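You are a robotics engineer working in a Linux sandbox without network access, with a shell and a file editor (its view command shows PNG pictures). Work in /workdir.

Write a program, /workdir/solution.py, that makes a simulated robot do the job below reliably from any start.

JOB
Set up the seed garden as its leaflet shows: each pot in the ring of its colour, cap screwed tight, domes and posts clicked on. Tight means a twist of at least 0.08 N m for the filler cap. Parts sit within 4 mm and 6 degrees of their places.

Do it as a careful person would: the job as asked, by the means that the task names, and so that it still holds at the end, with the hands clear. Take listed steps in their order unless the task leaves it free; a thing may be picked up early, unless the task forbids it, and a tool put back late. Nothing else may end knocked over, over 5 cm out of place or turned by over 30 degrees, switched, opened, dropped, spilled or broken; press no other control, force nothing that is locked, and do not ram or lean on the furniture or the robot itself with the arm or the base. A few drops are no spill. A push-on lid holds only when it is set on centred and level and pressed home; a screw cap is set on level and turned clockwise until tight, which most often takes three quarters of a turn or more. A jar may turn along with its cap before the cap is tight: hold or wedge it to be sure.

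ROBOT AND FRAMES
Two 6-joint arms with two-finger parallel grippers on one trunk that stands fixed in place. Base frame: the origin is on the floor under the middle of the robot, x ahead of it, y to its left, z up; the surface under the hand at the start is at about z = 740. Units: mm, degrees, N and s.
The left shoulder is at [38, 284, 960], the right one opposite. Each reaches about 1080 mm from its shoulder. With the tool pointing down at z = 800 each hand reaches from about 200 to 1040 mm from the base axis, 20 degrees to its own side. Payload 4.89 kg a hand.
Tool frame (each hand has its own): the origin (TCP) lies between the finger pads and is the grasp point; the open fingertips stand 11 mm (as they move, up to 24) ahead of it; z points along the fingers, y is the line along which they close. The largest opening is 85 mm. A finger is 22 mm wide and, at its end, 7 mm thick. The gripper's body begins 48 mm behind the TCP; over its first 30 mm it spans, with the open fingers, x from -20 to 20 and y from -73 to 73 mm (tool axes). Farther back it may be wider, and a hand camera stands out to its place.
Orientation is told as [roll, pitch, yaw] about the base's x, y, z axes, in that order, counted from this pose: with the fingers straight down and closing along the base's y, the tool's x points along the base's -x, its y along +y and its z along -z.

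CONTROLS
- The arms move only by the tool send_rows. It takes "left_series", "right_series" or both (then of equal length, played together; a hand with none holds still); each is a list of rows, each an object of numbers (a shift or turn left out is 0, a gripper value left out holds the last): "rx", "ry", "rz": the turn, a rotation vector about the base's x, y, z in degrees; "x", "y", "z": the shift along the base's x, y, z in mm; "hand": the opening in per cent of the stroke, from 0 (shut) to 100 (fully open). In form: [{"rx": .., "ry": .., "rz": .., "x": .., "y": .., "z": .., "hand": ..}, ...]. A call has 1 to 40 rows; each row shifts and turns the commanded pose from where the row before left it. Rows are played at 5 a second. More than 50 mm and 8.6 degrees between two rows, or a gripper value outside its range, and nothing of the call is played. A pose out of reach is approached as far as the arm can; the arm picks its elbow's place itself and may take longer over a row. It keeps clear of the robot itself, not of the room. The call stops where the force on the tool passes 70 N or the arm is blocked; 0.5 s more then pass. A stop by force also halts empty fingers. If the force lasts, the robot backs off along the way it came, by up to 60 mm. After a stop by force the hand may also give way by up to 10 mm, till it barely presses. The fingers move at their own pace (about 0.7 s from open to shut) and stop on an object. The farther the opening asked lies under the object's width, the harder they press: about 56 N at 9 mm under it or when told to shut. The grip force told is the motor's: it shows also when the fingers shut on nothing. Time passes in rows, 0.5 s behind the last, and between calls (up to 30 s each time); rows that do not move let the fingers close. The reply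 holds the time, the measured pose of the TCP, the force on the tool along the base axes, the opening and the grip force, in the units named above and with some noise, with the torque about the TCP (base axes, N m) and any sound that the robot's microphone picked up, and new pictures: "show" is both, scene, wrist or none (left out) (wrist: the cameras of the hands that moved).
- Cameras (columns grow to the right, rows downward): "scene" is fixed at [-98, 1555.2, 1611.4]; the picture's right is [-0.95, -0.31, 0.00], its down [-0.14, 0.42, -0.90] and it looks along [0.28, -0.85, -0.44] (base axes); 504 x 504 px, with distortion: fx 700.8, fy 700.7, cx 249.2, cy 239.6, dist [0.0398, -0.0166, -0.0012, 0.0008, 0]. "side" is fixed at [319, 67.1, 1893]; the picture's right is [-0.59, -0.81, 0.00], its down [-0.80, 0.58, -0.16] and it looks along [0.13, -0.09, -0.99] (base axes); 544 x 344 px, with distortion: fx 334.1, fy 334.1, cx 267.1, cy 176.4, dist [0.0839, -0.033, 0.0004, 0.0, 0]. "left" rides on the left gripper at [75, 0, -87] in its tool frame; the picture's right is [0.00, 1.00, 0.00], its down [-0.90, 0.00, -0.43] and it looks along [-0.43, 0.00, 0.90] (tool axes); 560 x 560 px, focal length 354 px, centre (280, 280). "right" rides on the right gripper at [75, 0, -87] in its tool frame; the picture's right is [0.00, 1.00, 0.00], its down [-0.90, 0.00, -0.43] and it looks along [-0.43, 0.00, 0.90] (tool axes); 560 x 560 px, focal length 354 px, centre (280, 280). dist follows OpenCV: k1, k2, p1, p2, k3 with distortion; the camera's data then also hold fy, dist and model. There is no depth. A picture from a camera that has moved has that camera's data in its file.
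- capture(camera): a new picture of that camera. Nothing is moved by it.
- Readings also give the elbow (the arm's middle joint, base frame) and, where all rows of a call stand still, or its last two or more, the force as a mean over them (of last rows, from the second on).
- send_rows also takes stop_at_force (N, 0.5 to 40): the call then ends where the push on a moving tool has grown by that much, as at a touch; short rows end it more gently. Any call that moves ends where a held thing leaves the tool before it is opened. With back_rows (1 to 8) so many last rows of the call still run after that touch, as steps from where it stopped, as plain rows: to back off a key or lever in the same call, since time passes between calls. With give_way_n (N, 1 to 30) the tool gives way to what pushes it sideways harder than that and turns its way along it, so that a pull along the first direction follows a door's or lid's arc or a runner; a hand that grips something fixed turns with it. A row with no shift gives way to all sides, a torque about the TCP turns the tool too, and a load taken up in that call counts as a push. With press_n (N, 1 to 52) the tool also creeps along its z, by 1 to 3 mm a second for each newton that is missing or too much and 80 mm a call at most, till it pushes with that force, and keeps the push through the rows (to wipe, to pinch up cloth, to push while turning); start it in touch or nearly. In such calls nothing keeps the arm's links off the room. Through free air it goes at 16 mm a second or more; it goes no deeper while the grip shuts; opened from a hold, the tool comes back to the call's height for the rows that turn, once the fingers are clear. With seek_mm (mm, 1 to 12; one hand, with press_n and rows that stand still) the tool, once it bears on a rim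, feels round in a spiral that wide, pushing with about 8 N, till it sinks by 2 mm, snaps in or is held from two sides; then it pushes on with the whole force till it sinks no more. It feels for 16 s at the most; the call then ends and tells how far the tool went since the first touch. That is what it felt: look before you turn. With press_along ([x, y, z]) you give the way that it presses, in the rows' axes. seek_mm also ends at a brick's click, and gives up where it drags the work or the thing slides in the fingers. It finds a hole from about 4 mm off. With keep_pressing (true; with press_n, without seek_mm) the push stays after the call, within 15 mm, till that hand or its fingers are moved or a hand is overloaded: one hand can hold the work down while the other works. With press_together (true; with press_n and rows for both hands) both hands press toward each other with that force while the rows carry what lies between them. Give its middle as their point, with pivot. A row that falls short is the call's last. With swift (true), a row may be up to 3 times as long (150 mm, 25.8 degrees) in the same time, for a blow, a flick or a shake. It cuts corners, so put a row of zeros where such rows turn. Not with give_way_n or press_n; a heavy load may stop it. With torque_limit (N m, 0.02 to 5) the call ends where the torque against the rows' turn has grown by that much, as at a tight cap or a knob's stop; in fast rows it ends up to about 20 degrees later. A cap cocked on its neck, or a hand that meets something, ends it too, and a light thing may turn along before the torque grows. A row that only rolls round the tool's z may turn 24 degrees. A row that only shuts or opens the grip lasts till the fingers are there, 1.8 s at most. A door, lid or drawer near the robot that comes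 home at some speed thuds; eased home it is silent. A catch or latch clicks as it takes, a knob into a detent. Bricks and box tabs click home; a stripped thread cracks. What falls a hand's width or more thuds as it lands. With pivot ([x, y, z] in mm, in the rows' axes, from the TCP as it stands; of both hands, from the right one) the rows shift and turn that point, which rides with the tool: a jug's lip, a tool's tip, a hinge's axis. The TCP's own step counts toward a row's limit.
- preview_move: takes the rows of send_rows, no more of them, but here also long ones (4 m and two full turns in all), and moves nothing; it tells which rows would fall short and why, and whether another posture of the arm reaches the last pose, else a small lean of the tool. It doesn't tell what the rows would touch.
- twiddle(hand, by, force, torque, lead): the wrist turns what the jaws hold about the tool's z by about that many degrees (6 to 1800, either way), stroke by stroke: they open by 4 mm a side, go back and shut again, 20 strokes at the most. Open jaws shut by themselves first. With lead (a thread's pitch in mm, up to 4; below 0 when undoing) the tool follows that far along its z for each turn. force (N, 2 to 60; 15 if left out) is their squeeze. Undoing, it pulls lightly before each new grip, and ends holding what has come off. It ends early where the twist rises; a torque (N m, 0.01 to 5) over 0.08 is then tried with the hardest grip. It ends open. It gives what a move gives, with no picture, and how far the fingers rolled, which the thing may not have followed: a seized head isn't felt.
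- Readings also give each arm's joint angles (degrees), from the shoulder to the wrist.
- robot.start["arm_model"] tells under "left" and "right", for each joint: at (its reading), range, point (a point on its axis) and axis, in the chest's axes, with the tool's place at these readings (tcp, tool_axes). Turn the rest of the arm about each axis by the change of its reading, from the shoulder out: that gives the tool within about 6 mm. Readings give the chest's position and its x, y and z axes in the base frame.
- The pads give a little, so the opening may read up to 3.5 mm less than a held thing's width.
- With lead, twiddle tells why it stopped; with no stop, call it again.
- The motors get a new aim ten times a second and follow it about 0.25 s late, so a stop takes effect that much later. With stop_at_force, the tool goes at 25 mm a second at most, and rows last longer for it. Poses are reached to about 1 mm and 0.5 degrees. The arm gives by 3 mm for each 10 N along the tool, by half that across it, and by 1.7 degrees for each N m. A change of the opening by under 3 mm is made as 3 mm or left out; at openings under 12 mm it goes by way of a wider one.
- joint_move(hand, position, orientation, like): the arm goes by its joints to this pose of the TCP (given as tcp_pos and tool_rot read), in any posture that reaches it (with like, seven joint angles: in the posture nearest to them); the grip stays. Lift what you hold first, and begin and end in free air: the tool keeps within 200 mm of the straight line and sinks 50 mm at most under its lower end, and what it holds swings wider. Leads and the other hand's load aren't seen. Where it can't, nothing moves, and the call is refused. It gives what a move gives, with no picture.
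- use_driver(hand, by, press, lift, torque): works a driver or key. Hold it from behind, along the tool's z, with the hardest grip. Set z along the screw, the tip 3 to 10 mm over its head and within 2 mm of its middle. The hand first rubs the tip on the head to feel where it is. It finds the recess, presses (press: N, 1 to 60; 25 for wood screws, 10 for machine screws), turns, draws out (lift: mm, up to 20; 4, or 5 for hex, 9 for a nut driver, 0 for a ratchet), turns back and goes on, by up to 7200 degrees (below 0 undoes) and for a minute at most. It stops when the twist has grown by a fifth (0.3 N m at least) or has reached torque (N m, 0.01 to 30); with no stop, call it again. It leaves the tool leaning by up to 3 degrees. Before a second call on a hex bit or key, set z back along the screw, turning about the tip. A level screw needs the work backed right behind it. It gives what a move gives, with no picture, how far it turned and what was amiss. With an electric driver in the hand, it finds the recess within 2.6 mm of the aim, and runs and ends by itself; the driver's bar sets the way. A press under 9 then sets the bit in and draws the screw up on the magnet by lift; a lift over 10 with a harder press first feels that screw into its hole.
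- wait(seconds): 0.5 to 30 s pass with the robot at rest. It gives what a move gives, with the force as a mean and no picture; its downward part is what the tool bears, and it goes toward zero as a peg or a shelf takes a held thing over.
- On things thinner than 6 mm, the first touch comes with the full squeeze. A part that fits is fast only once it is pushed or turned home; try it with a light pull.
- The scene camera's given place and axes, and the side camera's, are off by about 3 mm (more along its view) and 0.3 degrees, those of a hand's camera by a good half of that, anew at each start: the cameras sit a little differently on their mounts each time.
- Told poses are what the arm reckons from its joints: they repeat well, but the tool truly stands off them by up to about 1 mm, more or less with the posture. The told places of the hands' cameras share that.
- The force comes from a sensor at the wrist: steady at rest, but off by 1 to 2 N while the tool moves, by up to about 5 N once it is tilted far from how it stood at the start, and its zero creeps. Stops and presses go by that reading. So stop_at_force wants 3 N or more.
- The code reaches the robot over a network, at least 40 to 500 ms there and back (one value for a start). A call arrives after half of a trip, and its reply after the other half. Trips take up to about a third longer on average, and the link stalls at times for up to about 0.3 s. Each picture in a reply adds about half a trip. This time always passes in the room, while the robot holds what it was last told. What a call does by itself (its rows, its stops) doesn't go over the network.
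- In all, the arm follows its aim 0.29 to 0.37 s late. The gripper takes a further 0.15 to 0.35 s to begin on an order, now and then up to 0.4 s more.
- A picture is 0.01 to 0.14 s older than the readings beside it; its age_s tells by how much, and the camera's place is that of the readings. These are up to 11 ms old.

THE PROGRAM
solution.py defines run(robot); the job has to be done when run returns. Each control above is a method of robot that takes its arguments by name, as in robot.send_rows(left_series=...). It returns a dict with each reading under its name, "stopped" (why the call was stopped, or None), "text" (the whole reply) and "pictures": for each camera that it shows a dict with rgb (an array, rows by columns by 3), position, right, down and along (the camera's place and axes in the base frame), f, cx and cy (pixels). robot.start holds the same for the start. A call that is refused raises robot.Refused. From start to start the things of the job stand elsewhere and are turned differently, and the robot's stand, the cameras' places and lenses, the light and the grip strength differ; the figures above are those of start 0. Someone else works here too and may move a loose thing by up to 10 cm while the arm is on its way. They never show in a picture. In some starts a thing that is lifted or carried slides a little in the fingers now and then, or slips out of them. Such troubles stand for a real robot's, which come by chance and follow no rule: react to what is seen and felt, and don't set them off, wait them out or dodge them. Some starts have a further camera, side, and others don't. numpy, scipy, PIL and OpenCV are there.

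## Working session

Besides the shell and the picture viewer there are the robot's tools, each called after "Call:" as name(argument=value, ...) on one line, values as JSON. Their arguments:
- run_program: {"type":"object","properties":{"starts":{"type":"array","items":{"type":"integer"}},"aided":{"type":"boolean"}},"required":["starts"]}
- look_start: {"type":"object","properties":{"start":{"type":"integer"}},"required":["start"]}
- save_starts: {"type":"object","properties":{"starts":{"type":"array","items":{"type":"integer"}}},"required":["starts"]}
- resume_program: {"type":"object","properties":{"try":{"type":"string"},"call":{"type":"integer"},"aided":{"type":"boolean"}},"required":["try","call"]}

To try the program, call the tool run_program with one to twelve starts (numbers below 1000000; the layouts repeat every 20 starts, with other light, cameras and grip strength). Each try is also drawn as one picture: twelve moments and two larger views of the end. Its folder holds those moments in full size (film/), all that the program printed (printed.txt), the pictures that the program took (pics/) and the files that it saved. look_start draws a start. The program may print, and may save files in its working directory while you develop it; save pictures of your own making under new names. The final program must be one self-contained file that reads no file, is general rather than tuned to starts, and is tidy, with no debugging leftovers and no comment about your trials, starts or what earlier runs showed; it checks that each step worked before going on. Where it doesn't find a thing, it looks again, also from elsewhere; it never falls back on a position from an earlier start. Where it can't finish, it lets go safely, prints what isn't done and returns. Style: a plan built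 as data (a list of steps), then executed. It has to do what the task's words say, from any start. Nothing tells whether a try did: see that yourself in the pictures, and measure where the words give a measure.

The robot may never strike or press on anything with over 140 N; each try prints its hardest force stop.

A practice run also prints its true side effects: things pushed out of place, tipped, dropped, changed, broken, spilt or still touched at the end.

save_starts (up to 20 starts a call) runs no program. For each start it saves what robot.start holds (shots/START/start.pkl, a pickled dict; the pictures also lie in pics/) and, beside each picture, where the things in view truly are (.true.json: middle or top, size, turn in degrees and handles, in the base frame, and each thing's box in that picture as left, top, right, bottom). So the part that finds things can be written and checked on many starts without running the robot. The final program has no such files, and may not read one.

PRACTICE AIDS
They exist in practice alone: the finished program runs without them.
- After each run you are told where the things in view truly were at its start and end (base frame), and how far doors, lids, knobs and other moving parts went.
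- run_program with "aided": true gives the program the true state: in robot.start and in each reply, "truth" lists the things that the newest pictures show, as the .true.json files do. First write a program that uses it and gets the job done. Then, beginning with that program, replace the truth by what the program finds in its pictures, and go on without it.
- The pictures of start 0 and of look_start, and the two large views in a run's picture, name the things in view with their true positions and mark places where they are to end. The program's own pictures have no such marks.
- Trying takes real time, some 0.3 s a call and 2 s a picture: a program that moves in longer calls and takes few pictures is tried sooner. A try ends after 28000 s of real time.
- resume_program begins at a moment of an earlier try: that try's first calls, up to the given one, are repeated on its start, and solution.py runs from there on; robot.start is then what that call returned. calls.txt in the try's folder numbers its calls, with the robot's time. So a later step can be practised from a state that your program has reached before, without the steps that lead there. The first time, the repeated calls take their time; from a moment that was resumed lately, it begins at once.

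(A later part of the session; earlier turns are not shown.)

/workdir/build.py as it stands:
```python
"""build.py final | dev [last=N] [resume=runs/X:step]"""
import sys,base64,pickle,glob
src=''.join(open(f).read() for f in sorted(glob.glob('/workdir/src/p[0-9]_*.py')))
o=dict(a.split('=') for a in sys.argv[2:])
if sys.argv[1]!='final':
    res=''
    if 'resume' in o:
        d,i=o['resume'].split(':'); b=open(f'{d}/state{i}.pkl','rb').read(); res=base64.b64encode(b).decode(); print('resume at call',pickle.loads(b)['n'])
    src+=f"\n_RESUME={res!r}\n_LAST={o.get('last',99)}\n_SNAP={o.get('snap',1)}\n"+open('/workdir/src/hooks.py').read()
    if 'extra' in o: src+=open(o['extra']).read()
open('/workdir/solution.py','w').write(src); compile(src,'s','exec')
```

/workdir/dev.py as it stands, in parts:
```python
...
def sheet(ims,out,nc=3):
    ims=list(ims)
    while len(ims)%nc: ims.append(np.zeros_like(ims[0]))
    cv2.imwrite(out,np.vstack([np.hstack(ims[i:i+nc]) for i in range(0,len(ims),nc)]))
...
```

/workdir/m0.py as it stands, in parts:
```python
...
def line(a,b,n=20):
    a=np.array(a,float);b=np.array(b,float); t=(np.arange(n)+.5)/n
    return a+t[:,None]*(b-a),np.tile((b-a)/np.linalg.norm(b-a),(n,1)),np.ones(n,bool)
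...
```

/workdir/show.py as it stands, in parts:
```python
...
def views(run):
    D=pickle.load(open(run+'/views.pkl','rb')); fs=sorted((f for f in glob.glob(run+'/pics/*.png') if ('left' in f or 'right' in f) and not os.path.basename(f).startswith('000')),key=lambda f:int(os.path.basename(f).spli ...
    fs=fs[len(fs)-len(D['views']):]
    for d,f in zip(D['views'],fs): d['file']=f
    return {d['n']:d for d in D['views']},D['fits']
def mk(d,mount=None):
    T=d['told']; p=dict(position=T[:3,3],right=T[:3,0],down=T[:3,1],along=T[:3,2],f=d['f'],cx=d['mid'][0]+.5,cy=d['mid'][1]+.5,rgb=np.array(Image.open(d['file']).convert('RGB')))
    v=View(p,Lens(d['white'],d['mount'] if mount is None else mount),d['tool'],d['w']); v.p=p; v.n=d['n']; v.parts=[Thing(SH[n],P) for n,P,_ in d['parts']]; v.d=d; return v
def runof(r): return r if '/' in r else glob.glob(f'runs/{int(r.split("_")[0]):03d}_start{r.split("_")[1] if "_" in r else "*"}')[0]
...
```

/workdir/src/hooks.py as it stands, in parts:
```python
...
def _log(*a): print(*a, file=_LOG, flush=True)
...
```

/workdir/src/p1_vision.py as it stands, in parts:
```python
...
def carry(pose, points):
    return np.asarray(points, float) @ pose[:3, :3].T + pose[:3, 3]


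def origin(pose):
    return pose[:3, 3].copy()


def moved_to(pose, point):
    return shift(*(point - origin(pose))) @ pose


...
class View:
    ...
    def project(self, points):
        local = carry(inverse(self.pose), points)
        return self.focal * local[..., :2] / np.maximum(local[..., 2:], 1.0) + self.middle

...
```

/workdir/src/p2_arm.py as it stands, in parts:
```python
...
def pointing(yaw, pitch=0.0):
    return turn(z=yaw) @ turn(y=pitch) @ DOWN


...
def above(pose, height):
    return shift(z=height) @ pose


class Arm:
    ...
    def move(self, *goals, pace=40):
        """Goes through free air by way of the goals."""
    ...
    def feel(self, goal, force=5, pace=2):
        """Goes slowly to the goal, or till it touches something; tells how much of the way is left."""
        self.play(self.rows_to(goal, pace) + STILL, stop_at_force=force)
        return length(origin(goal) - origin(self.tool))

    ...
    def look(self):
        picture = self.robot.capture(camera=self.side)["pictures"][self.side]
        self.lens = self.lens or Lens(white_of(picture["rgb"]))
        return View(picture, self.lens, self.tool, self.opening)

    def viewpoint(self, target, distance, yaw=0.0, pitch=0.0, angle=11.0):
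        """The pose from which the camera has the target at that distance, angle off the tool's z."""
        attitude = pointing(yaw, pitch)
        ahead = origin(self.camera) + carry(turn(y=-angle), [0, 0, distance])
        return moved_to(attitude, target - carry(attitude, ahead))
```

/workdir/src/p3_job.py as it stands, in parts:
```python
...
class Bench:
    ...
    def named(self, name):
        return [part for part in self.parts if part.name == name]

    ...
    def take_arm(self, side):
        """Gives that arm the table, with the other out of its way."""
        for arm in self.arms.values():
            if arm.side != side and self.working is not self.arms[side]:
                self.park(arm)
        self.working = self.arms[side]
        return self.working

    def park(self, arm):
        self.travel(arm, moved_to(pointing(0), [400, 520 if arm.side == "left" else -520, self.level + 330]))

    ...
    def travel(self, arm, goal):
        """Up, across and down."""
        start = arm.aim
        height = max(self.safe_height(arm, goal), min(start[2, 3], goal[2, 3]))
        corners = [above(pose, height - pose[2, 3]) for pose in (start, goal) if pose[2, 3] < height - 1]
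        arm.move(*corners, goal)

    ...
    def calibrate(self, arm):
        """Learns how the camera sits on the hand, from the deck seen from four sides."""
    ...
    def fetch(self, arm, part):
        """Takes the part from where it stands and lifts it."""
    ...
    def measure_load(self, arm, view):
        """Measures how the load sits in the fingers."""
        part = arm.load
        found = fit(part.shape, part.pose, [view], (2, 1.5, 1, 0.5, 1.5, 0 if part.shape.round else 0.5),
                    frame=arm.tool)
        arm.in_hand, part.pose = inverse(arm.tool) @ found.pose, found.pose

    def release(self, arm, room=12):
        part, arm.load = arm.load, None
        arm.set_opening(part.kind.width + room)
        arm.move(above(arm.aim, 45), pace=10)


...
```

```bash
cd /workdir && cat > lg.sh <<'E'
#!/bin/bash
# lg.sh run [from-step [to-step]] : condensed log (no plain moves)
d=$(python3 -c "import glob,sys;r='$1'.split('_');print(glob.glob('runs/%03d_start%s'%(int(r[0]),r[1] if len(r)>1 else '*'))[0])")
awk -v a=${2:--1} -v b=${3:-99} 'BEGIN{s=-1} /^== step/{s=$3} s>=a&&s<=b' $d/log.txt | grep -v ' look \| wait ' | grep -Ev '^  #[0-9]+ t[0-9]+ . [0-9]+  -> .* g[-0-9.]+ $' | sed "s/'stop_at_force'/saf/; s/stopped in row/row/; s/ (\(left\|right\) hand)//; s/the \(left\|right\) tool went since the first touch/went/" | cut -c1-${W:-260}
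E
chmod +x lg.sh; ./lg.sh 9
```

```text
== step 3 orange pot -> deck  (call 89, real 276s)
     fit deck [93] 0.97 [521.9 89.8 817.2] h-89.9 l0.2 d[-2.84 -2.11 -1.52] r[0.0 0.0 0.9]
     fit deck [95, 98, 100, 103] 0.99 [523.3 91.4 817.4] h-90.0 l0.1 d[1.43 1.60 0.21] r[0.2 0.1 -0.2] mount [1.86 0.67 0.02][-0.10 -0.11 0.13]
     fit orange pot [105] 0.84 [424.4 -142.5 751.1] h-0.0 l0.0 d[0.85 2.44 -0.56] r[0.0 0.0 -0.0]
     fit orange pot [105, 107] 0.81 [424.7 -142.6 749.8] h-0.0 l0.0 d[0.25 -0.13 -1.37] r[0.0 0.0 -0.0]
  #108 t286 r 3 [64.0] -> [425.0 -142.1 867.3] [-0.1 -0.3 -30.0] F[0.4 0.1 1.3] T[0.010 0.070 0.000] w64.5 g0.0 
  #110 t290 r 9 {saf: 6} -> [425.3 -142.3 816.6] [-0.1 -0.3 -30.0] F[0.5 0.5 0.7] T[-0.080 0.090 0.000] w64.5 g0.1 
  #111 t293 r 3 [37.0] -> [425.3 -142.4 816.7] [-0.1 -0.3 -30.0] F[0.4 0.5 0.7] T[-0.040 0.070 -0.010] w40.3 g15.4 
     fit deck [114] 0.99 [523.4 91.9 817.2] h-90.0 l0.1 d[0.04 0.40 -0.18] r[-0.0 -0.0 0.0]
     fit orange pot [114] 0.51 [535.1 -24.2 879.6] h0.0 l0.8 d[-2.09 0.84 0.90] r[-0.8 -0.8 0.0]
     fit orange pot [116] 0.53 [504.4 -7.7 857.1] h0.0 l0.4 d[-0.10 -0.30 0.67] r[-0.2 0.3 0.0]
  #118 t310 r 27 {saf: 5} -> [502.9 -7.6 853.4] [0.5 0.4 -30.0] F[0.2 0.5 3.5] T[-0.030 -0.010 0.000] w40.3 g16.5 
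  #119 t311 r 3 [54.0] -> [502.9 -7.6 852.5] [0.5 0.4 -30.0] F[0.0 0.3 1.7] T[-0.040 -0.040 -0.010] w53.5 g0.0 
     fit orange pot [122] 0.55 [503.9 -7.6 789.4] h0.0 l0.8 d[-0.20 -0.17 4.49] r[-0.4 -0.4 -0.0]
== step 4 yellow pot -> deck  (call 123, real 362s)
     fit yellow pot [125] 0.82 [576.1 -144.0 751.1] h-0.0 l0.0 d[1.80 1.42 -0.53] r[0.0 0.0 -0.0]
     fit yellow pot [125, 127] 0.76 [576.4 -144.0 750.0] h-0.0 l0.0 d[0.28 0.01 -1.07] r[0.0 0.0 0.0]
  #128 t325 r 3 [64.0] -> [576.8 -144.1 868.1] [0.0 0.0 30.2] F[0.4 0.2 0.6] T[-0.030 0.030 0.010] w63.6 g0.0 
  #130 t329 r 9 {saf: 6} -> [577.1 -144.0 817.3] [0.0 0.0 30.2] F[0.2 0.5 0.9] T[-0.050 0.030 0.000] w63.6 g0.1 
  #131 t330 r 3 [37.0] -> [577.0 -144.0 817.4] [0.0 0.0 30.2] F[-0.0 0.2 0.9] T[-0.010 0.020 0.010] w40.3 g18.0 
     fit deck [135] 1.00 [523.1 91.3 817.2] h-90.0 l0.1 d[-0.27 -0.53 -0.03] r[0.0 -0.0 0.0]
     fit yellow pot [135] 0.55 [534.0 77.0 878.2] h-0.5 l1.3 d[-2.06 -0.48 1.76] r[0.8 -1.1 -0.0]
     fit yellow pot [137] 0.58 [503.3 58.0 857.2] h0.0 l0.1 d[-0.39 0.10 0.43] r[0.0 0.1 -0.0]
  #139 t348 r 27 {saf: 5} -> [502.6 57.9 854.1] [-0.4 1.1 30.2] F[-0.5 -0.5 4.1] T[0.000 -0.040 0.020] w40.3 g17.6 
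  #140 t350 r 3 [54.0] -> [502.7 58.0 853.1] [-0.4 1.1 30.2] F[-0.1 0.0 1.4] T[0.000 -0.010 0.020] w53.5 g0.0 
     fit yellow pot [143] 0.43 [503.5 56.6 789.7] h0.0 l0.7 d[0.04 -1.16 5.22] r[0.1 -0.5 0.0]
== step 5 purple pot -> deck  (call 144, real 414s)
     fit purple pot [146] 0.81 [348.6 -141.8 751.3] h0.0 l0.0 d[0.47 2.77 -0.31] r[0.0 0.0 0.0]
     fit purple pot [146, 149] 0.79 [348.7 -142.2 749.6] h0.0 l0.0 d[0.10 -0.44 -1.63] r[0.0 0.0 0.0]
  #150 t365 r 3 [64.0] -> [348.8 -140.9 867.8] [-0.1 -0.1 -30.2] F[0.2 -0.0 1.0] T[0.000 0.010 -0.010] w63.6 g0.0 
  #152 t369 r 9 {saf: 6} -> [349.3 -142.2 815.7] [-0.1 -0.1 -30.2] F[0.0 0.8 1.2] T[-0.100 0.000 -0.010] w63.6 g0.1 
  #153 t371 r 3 [37.0] -> [349.3 -142.2 815.8] [-0.1 -0.1 -30.2] F[0.1 0.3 1.2] T[-0.070 0.010 0.000] w40.3 g17.3 
     fit deck [158] 0.97 [523.3 91.4 817.2] h-90.0 l0.1 d[0.23 0.04 0.03] r[0.0 -0.0 -0.0]
     fit purple pot [158] 0.52 [534.5 106.6 880.4] h-0.2 l1.7 d[-2.28 0.88 0.68] r[-0.9 -1.3 0.0]
     fit purple pot [160] 0.54 [504.2 123.3 856.7] h-0.3 l0.6 d[-0.49 -0.40 0.53] r[-0.5 0.1 0.0]
  #162 t391 r 27 {saf: 5} -> [502.9 123.8 852.4] [0.6 1.5 -30.4] F[-0.3 -0.3 4.9] T[-0.050 0.050 -0.010] w39.9 g15.9 
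  #163 t393 r 3 [54.0] -> [502.9 123.8 852.5] [0.5 1.5 -30.4] F[0.4 0.2 0.9] T[-0.050 0.050 -0.010] w54.4 g0.1 
     fit purple pot [166] 0.50 [503.7 124.4 790.0] h-0.2 l0.6 d[-0.06 -0.08 5.01] r[-0.3 -0.3 -0.0]
== step 6 green pot -> deck  (call 167, real 471s)
     fit green pot [169] 0.69 [500.4 -142.6 751.4] h0.0 l0.0 d[1.36 2.48 -0.30] r[0.0 0.0 0.0]
     fit green pot [169, 171] 0.75 [500.9 -142.9 749.8] h0.0 l0.0 d[0.48 -0.33 -1.58] r[0.0 0.0 0.0]
  #172 t407 r 3 [64.0] -> [499.8 -143.2 868.6] [-0.2 -0.3 -30.4] F[0.1 -0.0 1.1] T[0.000 0.030 -0.010] w64.5 g0.2 
  #175 t412 r 9 {saf: 6} -> [501.1 -143.0 816.8] [0.2 0.0 -29.9] F[0.1 0.2 1.3] T[-0.050 0.030 -0.010] w64.5 g0.0 
  #176 t414 r 3 [37.0] -> [501.1 -143.1 816.9] [0.2 0.0 -29.9] F[0.2 0.1 1.4] T[-0.040 0.010 0.000] w40.3 g15.7 
     fit deck [179] 0.97 [523.3 91.7 818.1] h-90.0 l0.1 d[-0.06 0.34 0.84] r[-0.0 -0.0 -0.0]
     fit green pot [179] 0.51 [535.2 172.9 878.9] h0.0 l1.1 d[-1.95 0.40 0.82] r[-0.8 -0.9 -0.0]
     fit green pot [181] 0.55 [503.3 190.3 857.5] h-0.0 l0.2 d[-0.33 -0.42 0.82] r[-0.2 0.0 0.0]
  #183 t433 r 27 {saf: 5} -> [502.5 190.2 853.7] [0.8 1.6 -29.9] F[0.1 -0.4 3.5] T[0.050 0.040 0.000] w40.3 g16.2 
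  #184 t435 r 3 [54.0] -> [502.5 190.5 852.6] [0.8 1.6 -29.9] F[0.1 -0.0 2.0] T[0.010 0.040 -0.010] w53.5 g0.1 
     fit green pot [187] 0.49 [502.5 191.1 793.1] h-0.0 l0.4 d[-0.47 0.32 8.14] r[-0.3 -0.6 -0.0]
== step 7 sponge -> orange pot  (call 188, real 525s)
     fit sponge [190] 0.77 [424.1 -212.8 751.5] h-0.0 l0.0 d[0.48 1.83 -0.15] r[0.0 0.0 0.0]
     fit sponge [190, 192] 0.72 [424.0 -212.9 750.8] h-0.0 l0.0 d[-0.06 -0.09 -0.74] r[0.0 0.0 -0.0]
  #193 t448 r 3 [46.5] -> [424.7 -213.2 877.9] [-0.1 0.0 0.0] F[0.5 0.2 0.7] T[-0.030 0.060 0.000] w46.8 g0.1 
  #195 t452 r 9 {saf: 6} -> [424.4 -213.1 826.6] [-0.1 0.0 0.0] F[0.6 -0.2 0.9] T[0.040 0.100 0.000] w46.8 g0.1 
  #196 t454 r 3 [20.5] -> [424.4 -213.1 826.9] [-0.1 0.0 0.0] F[0.3 -0.1 1.4] T[0.030 0.060 0.000] w21.6 g3.4 
     fit orange pot [199] 0.56 [503.0 -7.4 785.9] h-0.0 l0.3 d[-0.93 0.12 0.17] r[-0.0 -0.0 0.0]
     fit sponge [199] 0.36 [541.3 -8.7 878.7] h0.0 l0.6 d[-1.70 -1.77 0.07] r[-0.3 -1.0 0.0]
     fit sponge [201] 0.39 [502.4 -8.2 875.5] h0.0 l0.3 d[1.13 -0.15 0.34] r[0.0 0.1 -0.0]
  #203 t470 r 34 {saf: 5} -> [504.9 -5.9 870.9] [-0.1 0.8 0.0] F[0.3 -0.2 0.9] T[0.020 0.050 -0.010] w21.2 g12.7 row 32: TOUCH
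  #204 t487 r 5 {'press_n': 10, 'seek_mm': 4} -> [506.2 -6.5 870.9] [0.2 0.9 0.2] F[-0.6 -0.1 8.5] T[-0.070 -0.050 0.000] w19.1 g7.5 went: [1.3, -0.7, 0.1]
  #205 t489 r 3 [36.5] -> [506.4 -6.6 870.9] [0.1 1.0 0.2] F[-0.1 0.2 0.8] T[-0.070 -0.020 -0.010] w36.3 g0.0 
     fit sponge [209] 0.80 [504.0 -6.1 795.0] h0.2 l0.1 d[-1.12 1.79 0.62] r[0.1 -0.0 -0.0]
== step 8 sponge -> yellow pot  (call 210, real 666s)
     fit sponge [212] 0.76 [500.2 -213.1 751.5] h0.0 l0.0 d[1.70 1.83 -0.14] r[0.0 0.0 0.0]
     fit sponge [212, 214] 0.69 [500.0 -213.2 750.9] h0.0 l0.0 d[-0.17 -0.10 -0.60] r[0.0 0.0 0.0]
  #215 t502 r 3 [46.5] -> [500.3 -213.0 878.1] [-0.2 -0.2 -0.3] F[0.3 0.2 0.6] T[-0.030 0.060 -0.010] w46.4 g0.1 
  #217 t506 r 9 {saf: 6} -> [500.7 -213.0 827.5] [-0.2 -0.2 -0.3] F[0.5 0.2 0.9] T[-0.020 0.070 0.000] w46.4 g0.1 
  #218 t508 r 3 [20.5] -> [500.7 -213.0 827.9] [-0.2 -0.2 -0.3] F[0.5 0.1 1.3] T[0.010 0.080 -0.010] w21.6 g3.2 
     fit yellow pot [221] 0.28 [504.3 58.5 785.4] h-0.0 l0.2 d[0.67 0.32 0.01] r[0.0 0.0 0.0]
     fit sponge [221] 0.38 [538.9 60.0 887.9] h0.0 l1.6 d[-1.31 2.00 0.28] r[0.3 -1.6 0.0]
     fit sponge [223] 0.36 [506.4 57.9 876.3] h0.0 l1.7 d[-1.96 -0.36 -0.03] r[0.0 -1.3 0.0]
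  #225 t526 r 34 {saf: 5} -> [505.3 57.5 871.4] [-0.4 2.1 -0.3] F[0.2 0.8 1.7] T[-0.020 0.050 0.010] w19.5 g6.5 row 33: TOUCH
  #226 t543 r 5 {'press_n': 10, 'seek_mm': 4} -> [505.5 58.6 870.8] [-0.6 2.1 -1.2] F[0.0 -0.0 8.5] T[0.040 0.050 0.010] w19.5 g6.0 went: [0.4, 1.1, -0.2]
  #227 t545 r 3 [36.5] -> [505.5 58.5 870.7] [-0.7 2.2 -1.3] F[0.5 0.1 1.3] T[-0.060 0.060 -0.010] w35.9 g0.1 
     fit sponge [231] 0.89 [506.0 59.9 791.6] h-0.9 l0.7 d[0.97 0.31 -1.99] r[-0.0 -0.1 -0.0]
== step 9 sponge -> purple pot  (call 232, real 823s)
     fit sponge [234] 0.80 [576.2 -213.4 751.5] h0.0 l0.0 d[2.14 1.72 -0.11] r[0.0 0.0 0.0]
     fit sponge [234, 237] 0.67 [576.1 -213.6 750.9] h0.0 l0.0 d[-0.14 -0.15 -0.69] r[0.0 0.0 -0.0]
  #238 t560 r 3 [46.5] -> [576.2 -213.5 878.0] [-0.3 -0.1 -0.1] F[0.5 0.4 0.8] T[-0.080 0.050 -0.010] w46.0 g0.1 
  #240 t564 r 9 {saf: 6} -> [575.9 -213.6 826.3] [-0.3 -0.1 -0.1] F[0.2 0.1 1.0] T[0.000 0.010 0.010] w46.0 g0.0 
  #241 t566 r 3 [20.5] -> [575.9 -213.6 826.7] [-0.3 -0.1 -0.1] F[0.4 0.1 1.7] T[-0.020 0.010 0.000] w21.2 g3.6 
     fit purple pot [244] 0.27 [504.3 124.9 785.9] h-0.2 l0.2 d[0.58 0.09 0.02] r[-0.0 0.0 -0.0]
     fit sponge [244] 0.34 [541.4 127.2 878.8] h0.0 l1.3 d[-1.58 2.03 0.14] r[0.4 -1.4 0.0]
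     fit sponge [246] 0.31 [504.5 124.4 875.2] h-0.1 l1.4 d[-1.04 -0.40 0.13] r[0.1 -1.1 0.0]
  #248 t584 r 34 {saf: 5} -> [504.1 124.1 871.4] [-0.9 2.1 -0.2] F[0.4 0.4 1.8] T[-0.040 0.010 0.000] w21.2 g3.6 row 32: TOUCH
  #249 t601 r 5 {'press_n': 10, 'seek_mm': 4} -> [503.9 125.2 870.9] [-0.8 2.2 0.3] F[0.6 0.1 8.8] T[0.070 0.050 0.000] w21.2 g4.0 went: [0.0, 1.1, 0.0]
  #250 t604 r 3 [36.5] -> [504.0 125.2 870.4] [-0.7 2.2 0.4] F[0.7 0.4 1.3] T[-0.050 0.050 -0.010] w36.8 g0.0 
     fit sponge [254] 0.85 [505.1 125.8 792.3] h0.4 l0.1 d[1.41 -0.40 -2.44] r[0.0 0.0 0.0]
== step 10 sponge -> green pot  (call 255, real 1001s)
     fit sponge [258] 0.80 [348.0 -212.4 751.5] h0.0 l0.0 d[0.11 1.91 -0.14] r[0.0 0.0 0.0]
     fit sponge [258, 260] 0.73 [347.9 -212.5 750.8] h0.0 l0.0 d[-0.04 -0.04 -0.66] r[0.0 0.0 -0.0]
  #261 t619 r 3 [46.5] -> [348.6 -212.0 878.3] [0.1 0.1 -0.1] F[0.7 0.2 1.2] T[-0.030 0.090 -0.020] w46.8 g0.0 
  #264 t624 r 9 {saf: 6} -> [348.4 -212.3 825.6] [0.1 0.1 -0.1] F[0.7 0.6 1.2] T[-0.060 0.100 -0.010] w46.8 g0.0 
  #265 t627 r 3 [20.5] -> [348.5 -212.3 826.0] [0.0 0.1 -0.1] F[0.6 0.6 1.5] T[-0.100 0.060 0.000] w21.6 g3.8 row 3: the held thing left the tool; the commanded pose is now the measured one
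     fit green pot [268] 0.42 [504.2 194.1 785.0] h-0.0 l0.4 d[1.24 3.31 0.07] r[-0.0 0.0 -0.0]
     fit sponge [268] 0.30 [530.3 192.8 929.0] h0.1 l1.1 d[-1.85 2.02 0.09] r[0.3 -1.1 -0.0]
     fit sponge [270] 0.25 [503.9 190.8 875.7] h-0.0 l0.8 d[-1.03 -0.07 0.11] r[0.0 -0.8 -0.0]
  #272 t645 r 34 {saf: 5} -> [503.2 188.9 870.9] [-0.1 1.9 -0.1] F[0.1 0.6 2.1] T[-0.100 0.050 0.010] w21.2 g3.3 row 32: TOUCH
  #273 t662 r 5 {'press_n': 10, 'seek_mm': 4} -> [504.0 189.2 871.0] [0.1 2.3 -0.1] F[0.4 0.2 8.8] T[-0.080 0.110 -0.020] w21.2 g3.3 went: [0.9, 0.1, 0.1]
  #274 t665 r 3 [36.5] -> [504.0 189.1 871.2] [0.0 2.5 -0.1] F[0.9 0.3 0.9] T[-0.050 0.120 0.000] w36.8 g0.1 
     fit sponge [278] 0.80 [505.1 190.7 793.1] h-0.0 l0.6 d[1.62 -0.44 -2.51] r[-0.0 0.2 0.0]
== step 11 dome -> orange pot  (call 279, real 1179s)
     fit dome [281] 0.87 [347.6 -282.4 751.4] h-0.0 l0.0 d[0.12 1.54 -0.19] r[0.0 0.0 -0.0]
     fit dome [281, 283] 0.83 [347.8 -282.4 750.4] h-0.0 l0.0 d[0.18 0.05 -0.95] r[0.0 0.0 -0.0]
  #284 t681 r 3 [63.0] -> [347.9 -282.0 832.9] [0.3 -0.3 -0.1] F[0.7 0.2 1.3] T[-0.070 0.090 -0.010] w62.8 g0.1 
  #286 t685 r 10 {saf: 6} -> [348.4 -282.1 776.4] [0.3 -0.3 -0.1] F[0.3 0.1 1.1] T[-0.020 0.050 0.010] w62.8 g0.1 
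  #287 t686 r 3 [37.0] -> [348.4 -282.1 776.6] [0.3 -0.3 -0.1] F[0.4 -0.1 1.5] T[0.010 0.070 0.000] w41.2 g18.9 
     fit orange pot [290] 0.58 [505.6 -6.8 785.9] h-0.0 l0.3 d[2.57 0.64 0.01] r[0.0 0.0 -0.0]
     fit dome [290] 0.81 [540.1 -6.1 938.1] h-0.0 l0.4 d[-0.77 0.57 0.69] r[0.0 -0.4 -0.0]
     fit dome [293] 0.74 [505.5 -6.5 885.2] h-0.0 l0.6 d[0.19 0.45 -0.64] r[0.0 -0.2 -0.0]
  #295 t701 r 13 {saf: 5} -> [505.7 -7.5 868.9] [0.1 0.1 -0.1] F[0.6 0.2 2.6] T[-0.020 0.100 -0.010] w41.2 g18.4 row 12: TOUCH
  #296 t718 r 5 {'press_n': 50, 'seek_mm': 3} -> [505.6 -9.1 868.7] [-0.1 -0.2 -0.5] F[-0.4 -0.7 9.0] T[0.060 0.090 -0.010] w41.2 g19.0 went: [-0.3, -1.6, -0.1]
  #297 t720 r 3 [53.0] -> [505.6 -9.1 868.9] [-0.1 -0.2 -0.5] F[0.7 0.4 1.4] T[-0.050 0.090 -0.010] w53.1 g0.1 
     fit dome [301] 0.91 [501.8 -4.8 841.6] h-0.4 l0.7 d[-3.73 3.72 -0.86] r[0.5 -0.1 0.0]
== end real 1329s
```

```bash
cd /workdir && python3 show.py 9 v/a.png 500 3 116c 116z 122z 201c 209z 293c 301z 290 278
```

```text
(no output)
```

View /workdir/v/a.png

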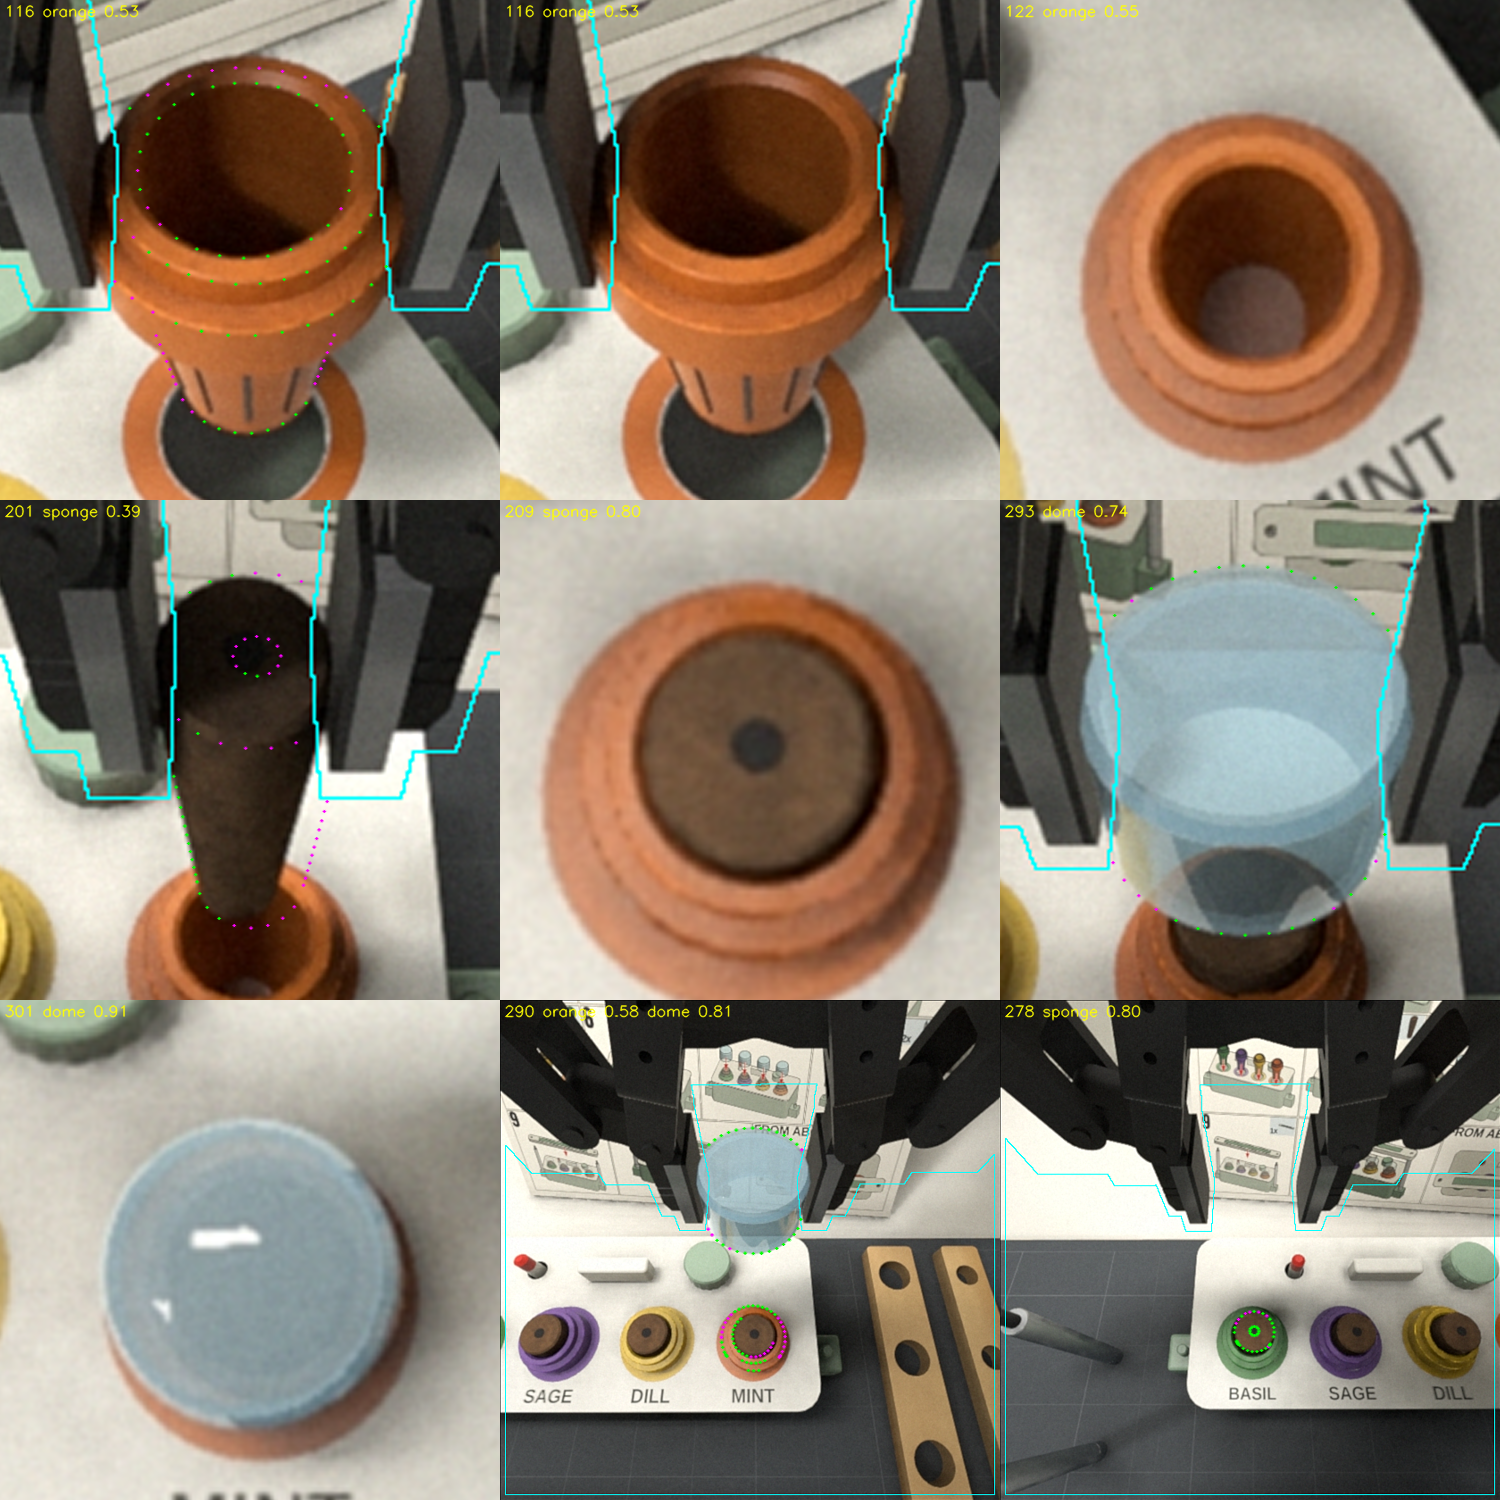

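View /workdir/runs/009_start0/film.png

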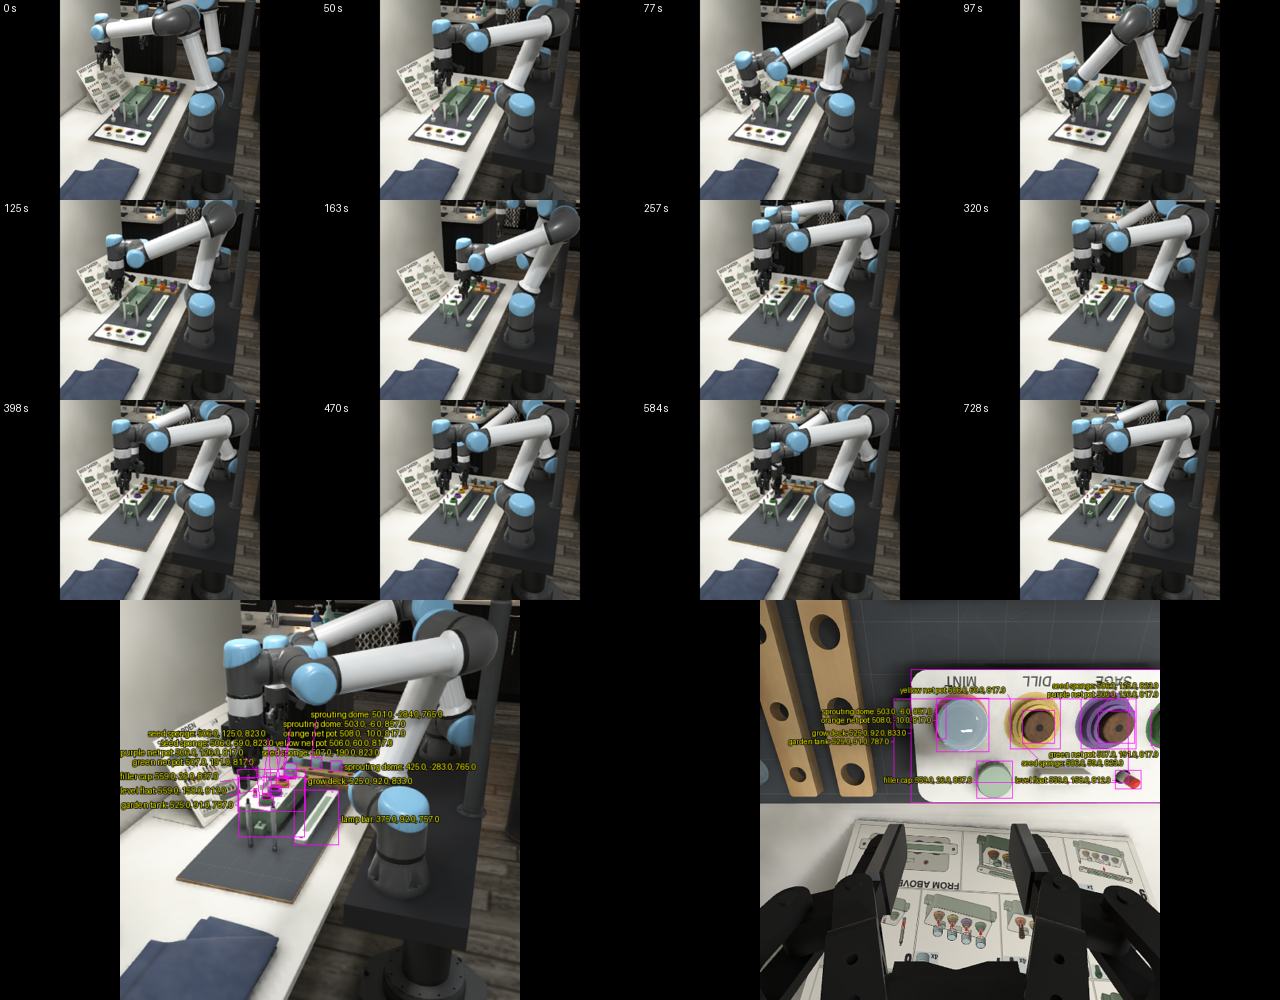

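```bash
cd /workdir && cat > x_side.py <<'E'

def carry_out(bench, step):
    L, R = bench.arms["left"], bench.arms["right"]
    bench.take_arm("right"); bench.calibrate(R)
    for name, A, B, sg in [("orange pot", R, L, 1), ("sponge", R, L, 1), ("dome", R, L, 1), ("post", L, R, -1)]:
        _log("== side", name)
        part = bench.named(name)[0]; bench.take_arm(A.side)
        bench.fetch(A, part); home = A.aim
        spot = np.array([500, -60 * sg, 1130.])
        bench.travel(A, moved_to(pointing(90 * sg), spot)); bench.measure_load(A, A.look())
        mid = carry(part.pose, [0, 0, 0.4 * part.shape.height])
        B.move(B.viewpoint(mid, 260, -90 * sg, -79)); B.move(B.viewpoint(mid, 195, -90 * sg, -79)); B.look()
        if name in ("dome", "post"):
            B.move(B.viewpoint(mid, 260, -90 * sg, -79))
            A.move(moved_to(pointing(90 * sg, -45), spot)); low = origin(part.pose)
            B.move(B.viewpoint(low, 200, -90 * sg, -90)); B.look()
            B.move(B.viewpoint(low, 280, -90 * sg, -79)); A.move(moved_to(pointing(90 * sg), spot))
        bench.park(B)
        bench.travel(A, above(home, 20)); A.move(home); A.feel(above(home, -30)); bench.release(A)
    raise _Stop
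E
python3 build.py dev resume=runs/008_start0:3 extra=x_side.py
```

```text
resume at call 88
```

Call:
resume_program(try="runs/008_start0", call=88)

```text
start 0: the program ran to its end; ended at 504 s after 120 calls; force stops 0; side effects: none; picture: runs/010_start0/film.png
truly, at the start (base frame, mm): garden tank middle [525.0, 91.0, 787.0], turned -90.0 degrees; level float middle [581.0, 319.0, 790.0], turned -90.0 degrees; grow deck middle [466.0, 436.0, 765.0], turned 0.0 degrees; green net pot middle [501.0, -144.0, 780.0], turned -90.0 degrees; seed sponge middle [349.0, -213.0, 783.0], turned -90.0 degrees; purple net pot middle [349.0, -143.0, 780.0], turned -90.0 degrees; seed sponge middle [425.0, -213.0, 783.0], turned -90.0 degrees; yellow net pot middle [577.0, -144.0, 780.0], turned -90.0 degrees; seed sponge middle [501.0, -214.0, 783.0], turned -90.0 degrees; orange net pot middle [425.0, -143.0, 780.0], turned -90.0 degrees; seed sponge middle [577.0, -214.0, 783.0], turned -90.0 degrees; lamp bar middle [375.0, 92.0, 757.0], turned -90.0 degrees; filler cap middle [361.0, 320.0, 758.0], turned -90.0 degrees; sprouting dome middle [349.0, -283.0, 765.0], turned -90.0 degrees; sprouting dome middle [425.0, -283.0, 765.0], turned -90.0 degrees; sprouting dome middle [501.0, -284.0, 765.0], turned -90.0 degrees
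truly, at the end (base frame, mm): garden tank middle [525.0, 91.0, 787.0], turned -90.0 degrees; level float middle [559.0, 157.0, 812.0], turned -46.0 degrees; grow deck middle [524.0, 92.0, 833.0], turned -90.0 degrees; green net pot middle [501.0, -144.0, 780.0], turned -90.0 degrees; seed sponge middle [349.0, -213.0, 783.0], turned -90.0 degrees; purple net pot middle [349.0, -143.0, 780.0], turned -90.0 degrees; seed sponge middle [425.0, -214.0, 783.0], turned -90.0 degrees; yellow net pot middle [577.0, -144.0, 780.0], turned -90.0 degrees; seed sponge middle [501.0, -214.0, 783.0], turned -90.0 degrees; orange net pot middle [426.0, -144.0, 780.0], turned -98.0 degrees; seed sponge middle [577.0, -214.0, 783.0], turned -90.0 degrees; lamp bar middle [375.0, 92.0, 757.0], turned -90.0 degrees; filler cap middle [558.0, 26.0, 837.0], turned -97.0 degrees; sprouting dome middle [349.0, -283.0, 765.0], turned -90.0 degrees; sprouting dome middle [425.0, -283.0, 765.0], turned -90.0 degrees; sprouting dome middle [501.0, -284.0, 765.0], turned -90.0 degrees
```

```bash
cd /workdir && grep -E 'look|==|MISHAP|Error|fit' runs/010_start0/log.txt | cut -c1-140 | tail -42
```

```text
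  #92 look right
     fit deck [92] 0.98 [521.8 89.8 817.4] h-89.9 l0.2 d[-2.97 -2.12 -1.30] r[0.0 0.0 1.0]
  #95 look right
  #97 look right
  #100 look right
  #103 look right
     fit deck [95, 97, 100, 103] 0.99 [523.4 91.5 818.6] h-90.1 l0.2 d[1.59 1.65 1.19] r[0.2 -0.0 -0.2] mount [1.29 1.45 -0.91][-0.06 -0.06 
== side orange pot
  #105 look right
     fit orange pot [105] 0.82 [424.8 -143.0 751.3] h-0.0 l0.0 d[1.18 1.89 -0.44] r[0.0 0.0 -0.0]
  #107 look right
     fit orange pot [105, 107] 0.82 [424.9 -143.2 750.4] h-0.0 l0.0 d[0.12 -0.14 -0.86] r[0.0 0.0 0.0]
  #115 look right
     fit orange pot [115] 0.42 [500.9 -58.9 1064.6] h120.0 l1.7 d[-1.43 0.94 -0.81] r[1.9 0.3 0.0]
  #119 look left
== side sponge
  #128 look right
     fit sponge [128] 0.77 [424.5 -213.2 751.5] h-0.0 l0.0 d[0.97 1.48 -0.16] r[0.0 0.0 0.0]
  #130 look right
     fit sponge [128, 130] 0.72 [424.9 -213.4 750.2] h-0.0 l0.0 d[0.32 -0.19 -1.28] r[0.0 0.0 0.0]
  #137 look right
     fit sponge [137] 0.37 [501.5 -58.0 1052.8] h44.9 l1.8 d[-1.75 -1.54 0.28] r[1.6 -0.3 0.0]
  #140 look left
== side dome
  #150 look right
     fit dome [150] 0.99 [348.3 -282.0 751.3] h0.0 l0.0 d[0.81 1.98 -0.29] r[0.0 0.0 0.0]
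  #152 look right
     fit dome [150, 152] 0.91 [348.4 -282.2 750.8] h0.0 l0.0 d[0.10 -0.25 -0.41] r[0.0 0.0 -0.0]
  #160 look right
     fit dome [160] 0.70 [500.9 -59.5 1104.0] h134.6 l0.2 d[0.83 -1.15 -0.39] r[0.2 -0.0 -0.0]
  #163 look left
  #167 look left
== side post
  #180 look left
     fit post [180] 0.63 [429.2 319.9 751.7] h-0.0 l0.0 d[0.57 0.83 0.00] r[0.0 0.0 -0.0]
  #182 look left
     fit post [180, 182] 0.76 [429.2 319.8 751.4] h-0.0 l0.0 d[0.01 -0.12 -0.24] r[0.0 0.0 -0.0]
  #190 look left
     fit post [190] 0.87 [498.2 59.1 1018.5] h-90.2 l0.7 d[-0.53 -1.06 -0.02] r[-0.2 0.1 0.0]
  #194 look right
  #199 look right
== end real 346s
```

```bash
cd /workdir && cat > side.py <<'E'
from show import *
V,F=views(runof('10')); ims=[]
for n,m,z0,z1 in[(119,115,-6,70),(140,137,-6,70),(163,160,-20,56),(194,190,-6,70)]:
    v=mk(V[n]); f=[f for f in F if m in f[0]][0]; c=origin(f[2]); c[:2]=V[m]['tool'][:2,3]
    k=9; X,Z=np.meshgrid(np.arange(-28,28,1/k),np.arange(z1,z0,-1/k))
    px=v.project(c+np.stack([X,0*X,Z],-1)).astype(np.float32)
    im=cv2.remap((255*(v.p['rgb'][:,:,::-1]/255)**0.65).astype(np.uint8),px[...,0],px[...,1],cv2.INTER_CUBIC); o=im.copy()
    for x in range(-25,26,5): cv2.line(o,((x+28)*k,0),((x+28)*k,2000),(0,255,255) if x%10==0 else (255,255,0),1)
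    for z in range(-20,100,5):
        cv2.line(o,(0,(z1-z)*k),(2000,(z1-z)*k),(0,255,255) if z%10==0 else (255,255,0),1)
    im=cv2.addWeighted(im,.7,o,.3,0)
    for z in range(-20,100,10): cv2.putText(im,str(z),(2,(z1-z)*k),0,.5,(0,0,255),1)
    ims.append(im[:684,:504])
for n in (167,199):
    v=mk(V[n]); c=np.array([280,190]); im=(255*(v.p['rgb'][100:300,205:355,::-1]/255)**0.65).astype(np.uint8); ims.append(cv2.resize(im,(504,684),interpolation=cv2.INTER_CUBIC))
sheet(ims,'v/a.png',3)
E
python3 side.py
```

```text
(no output)
```

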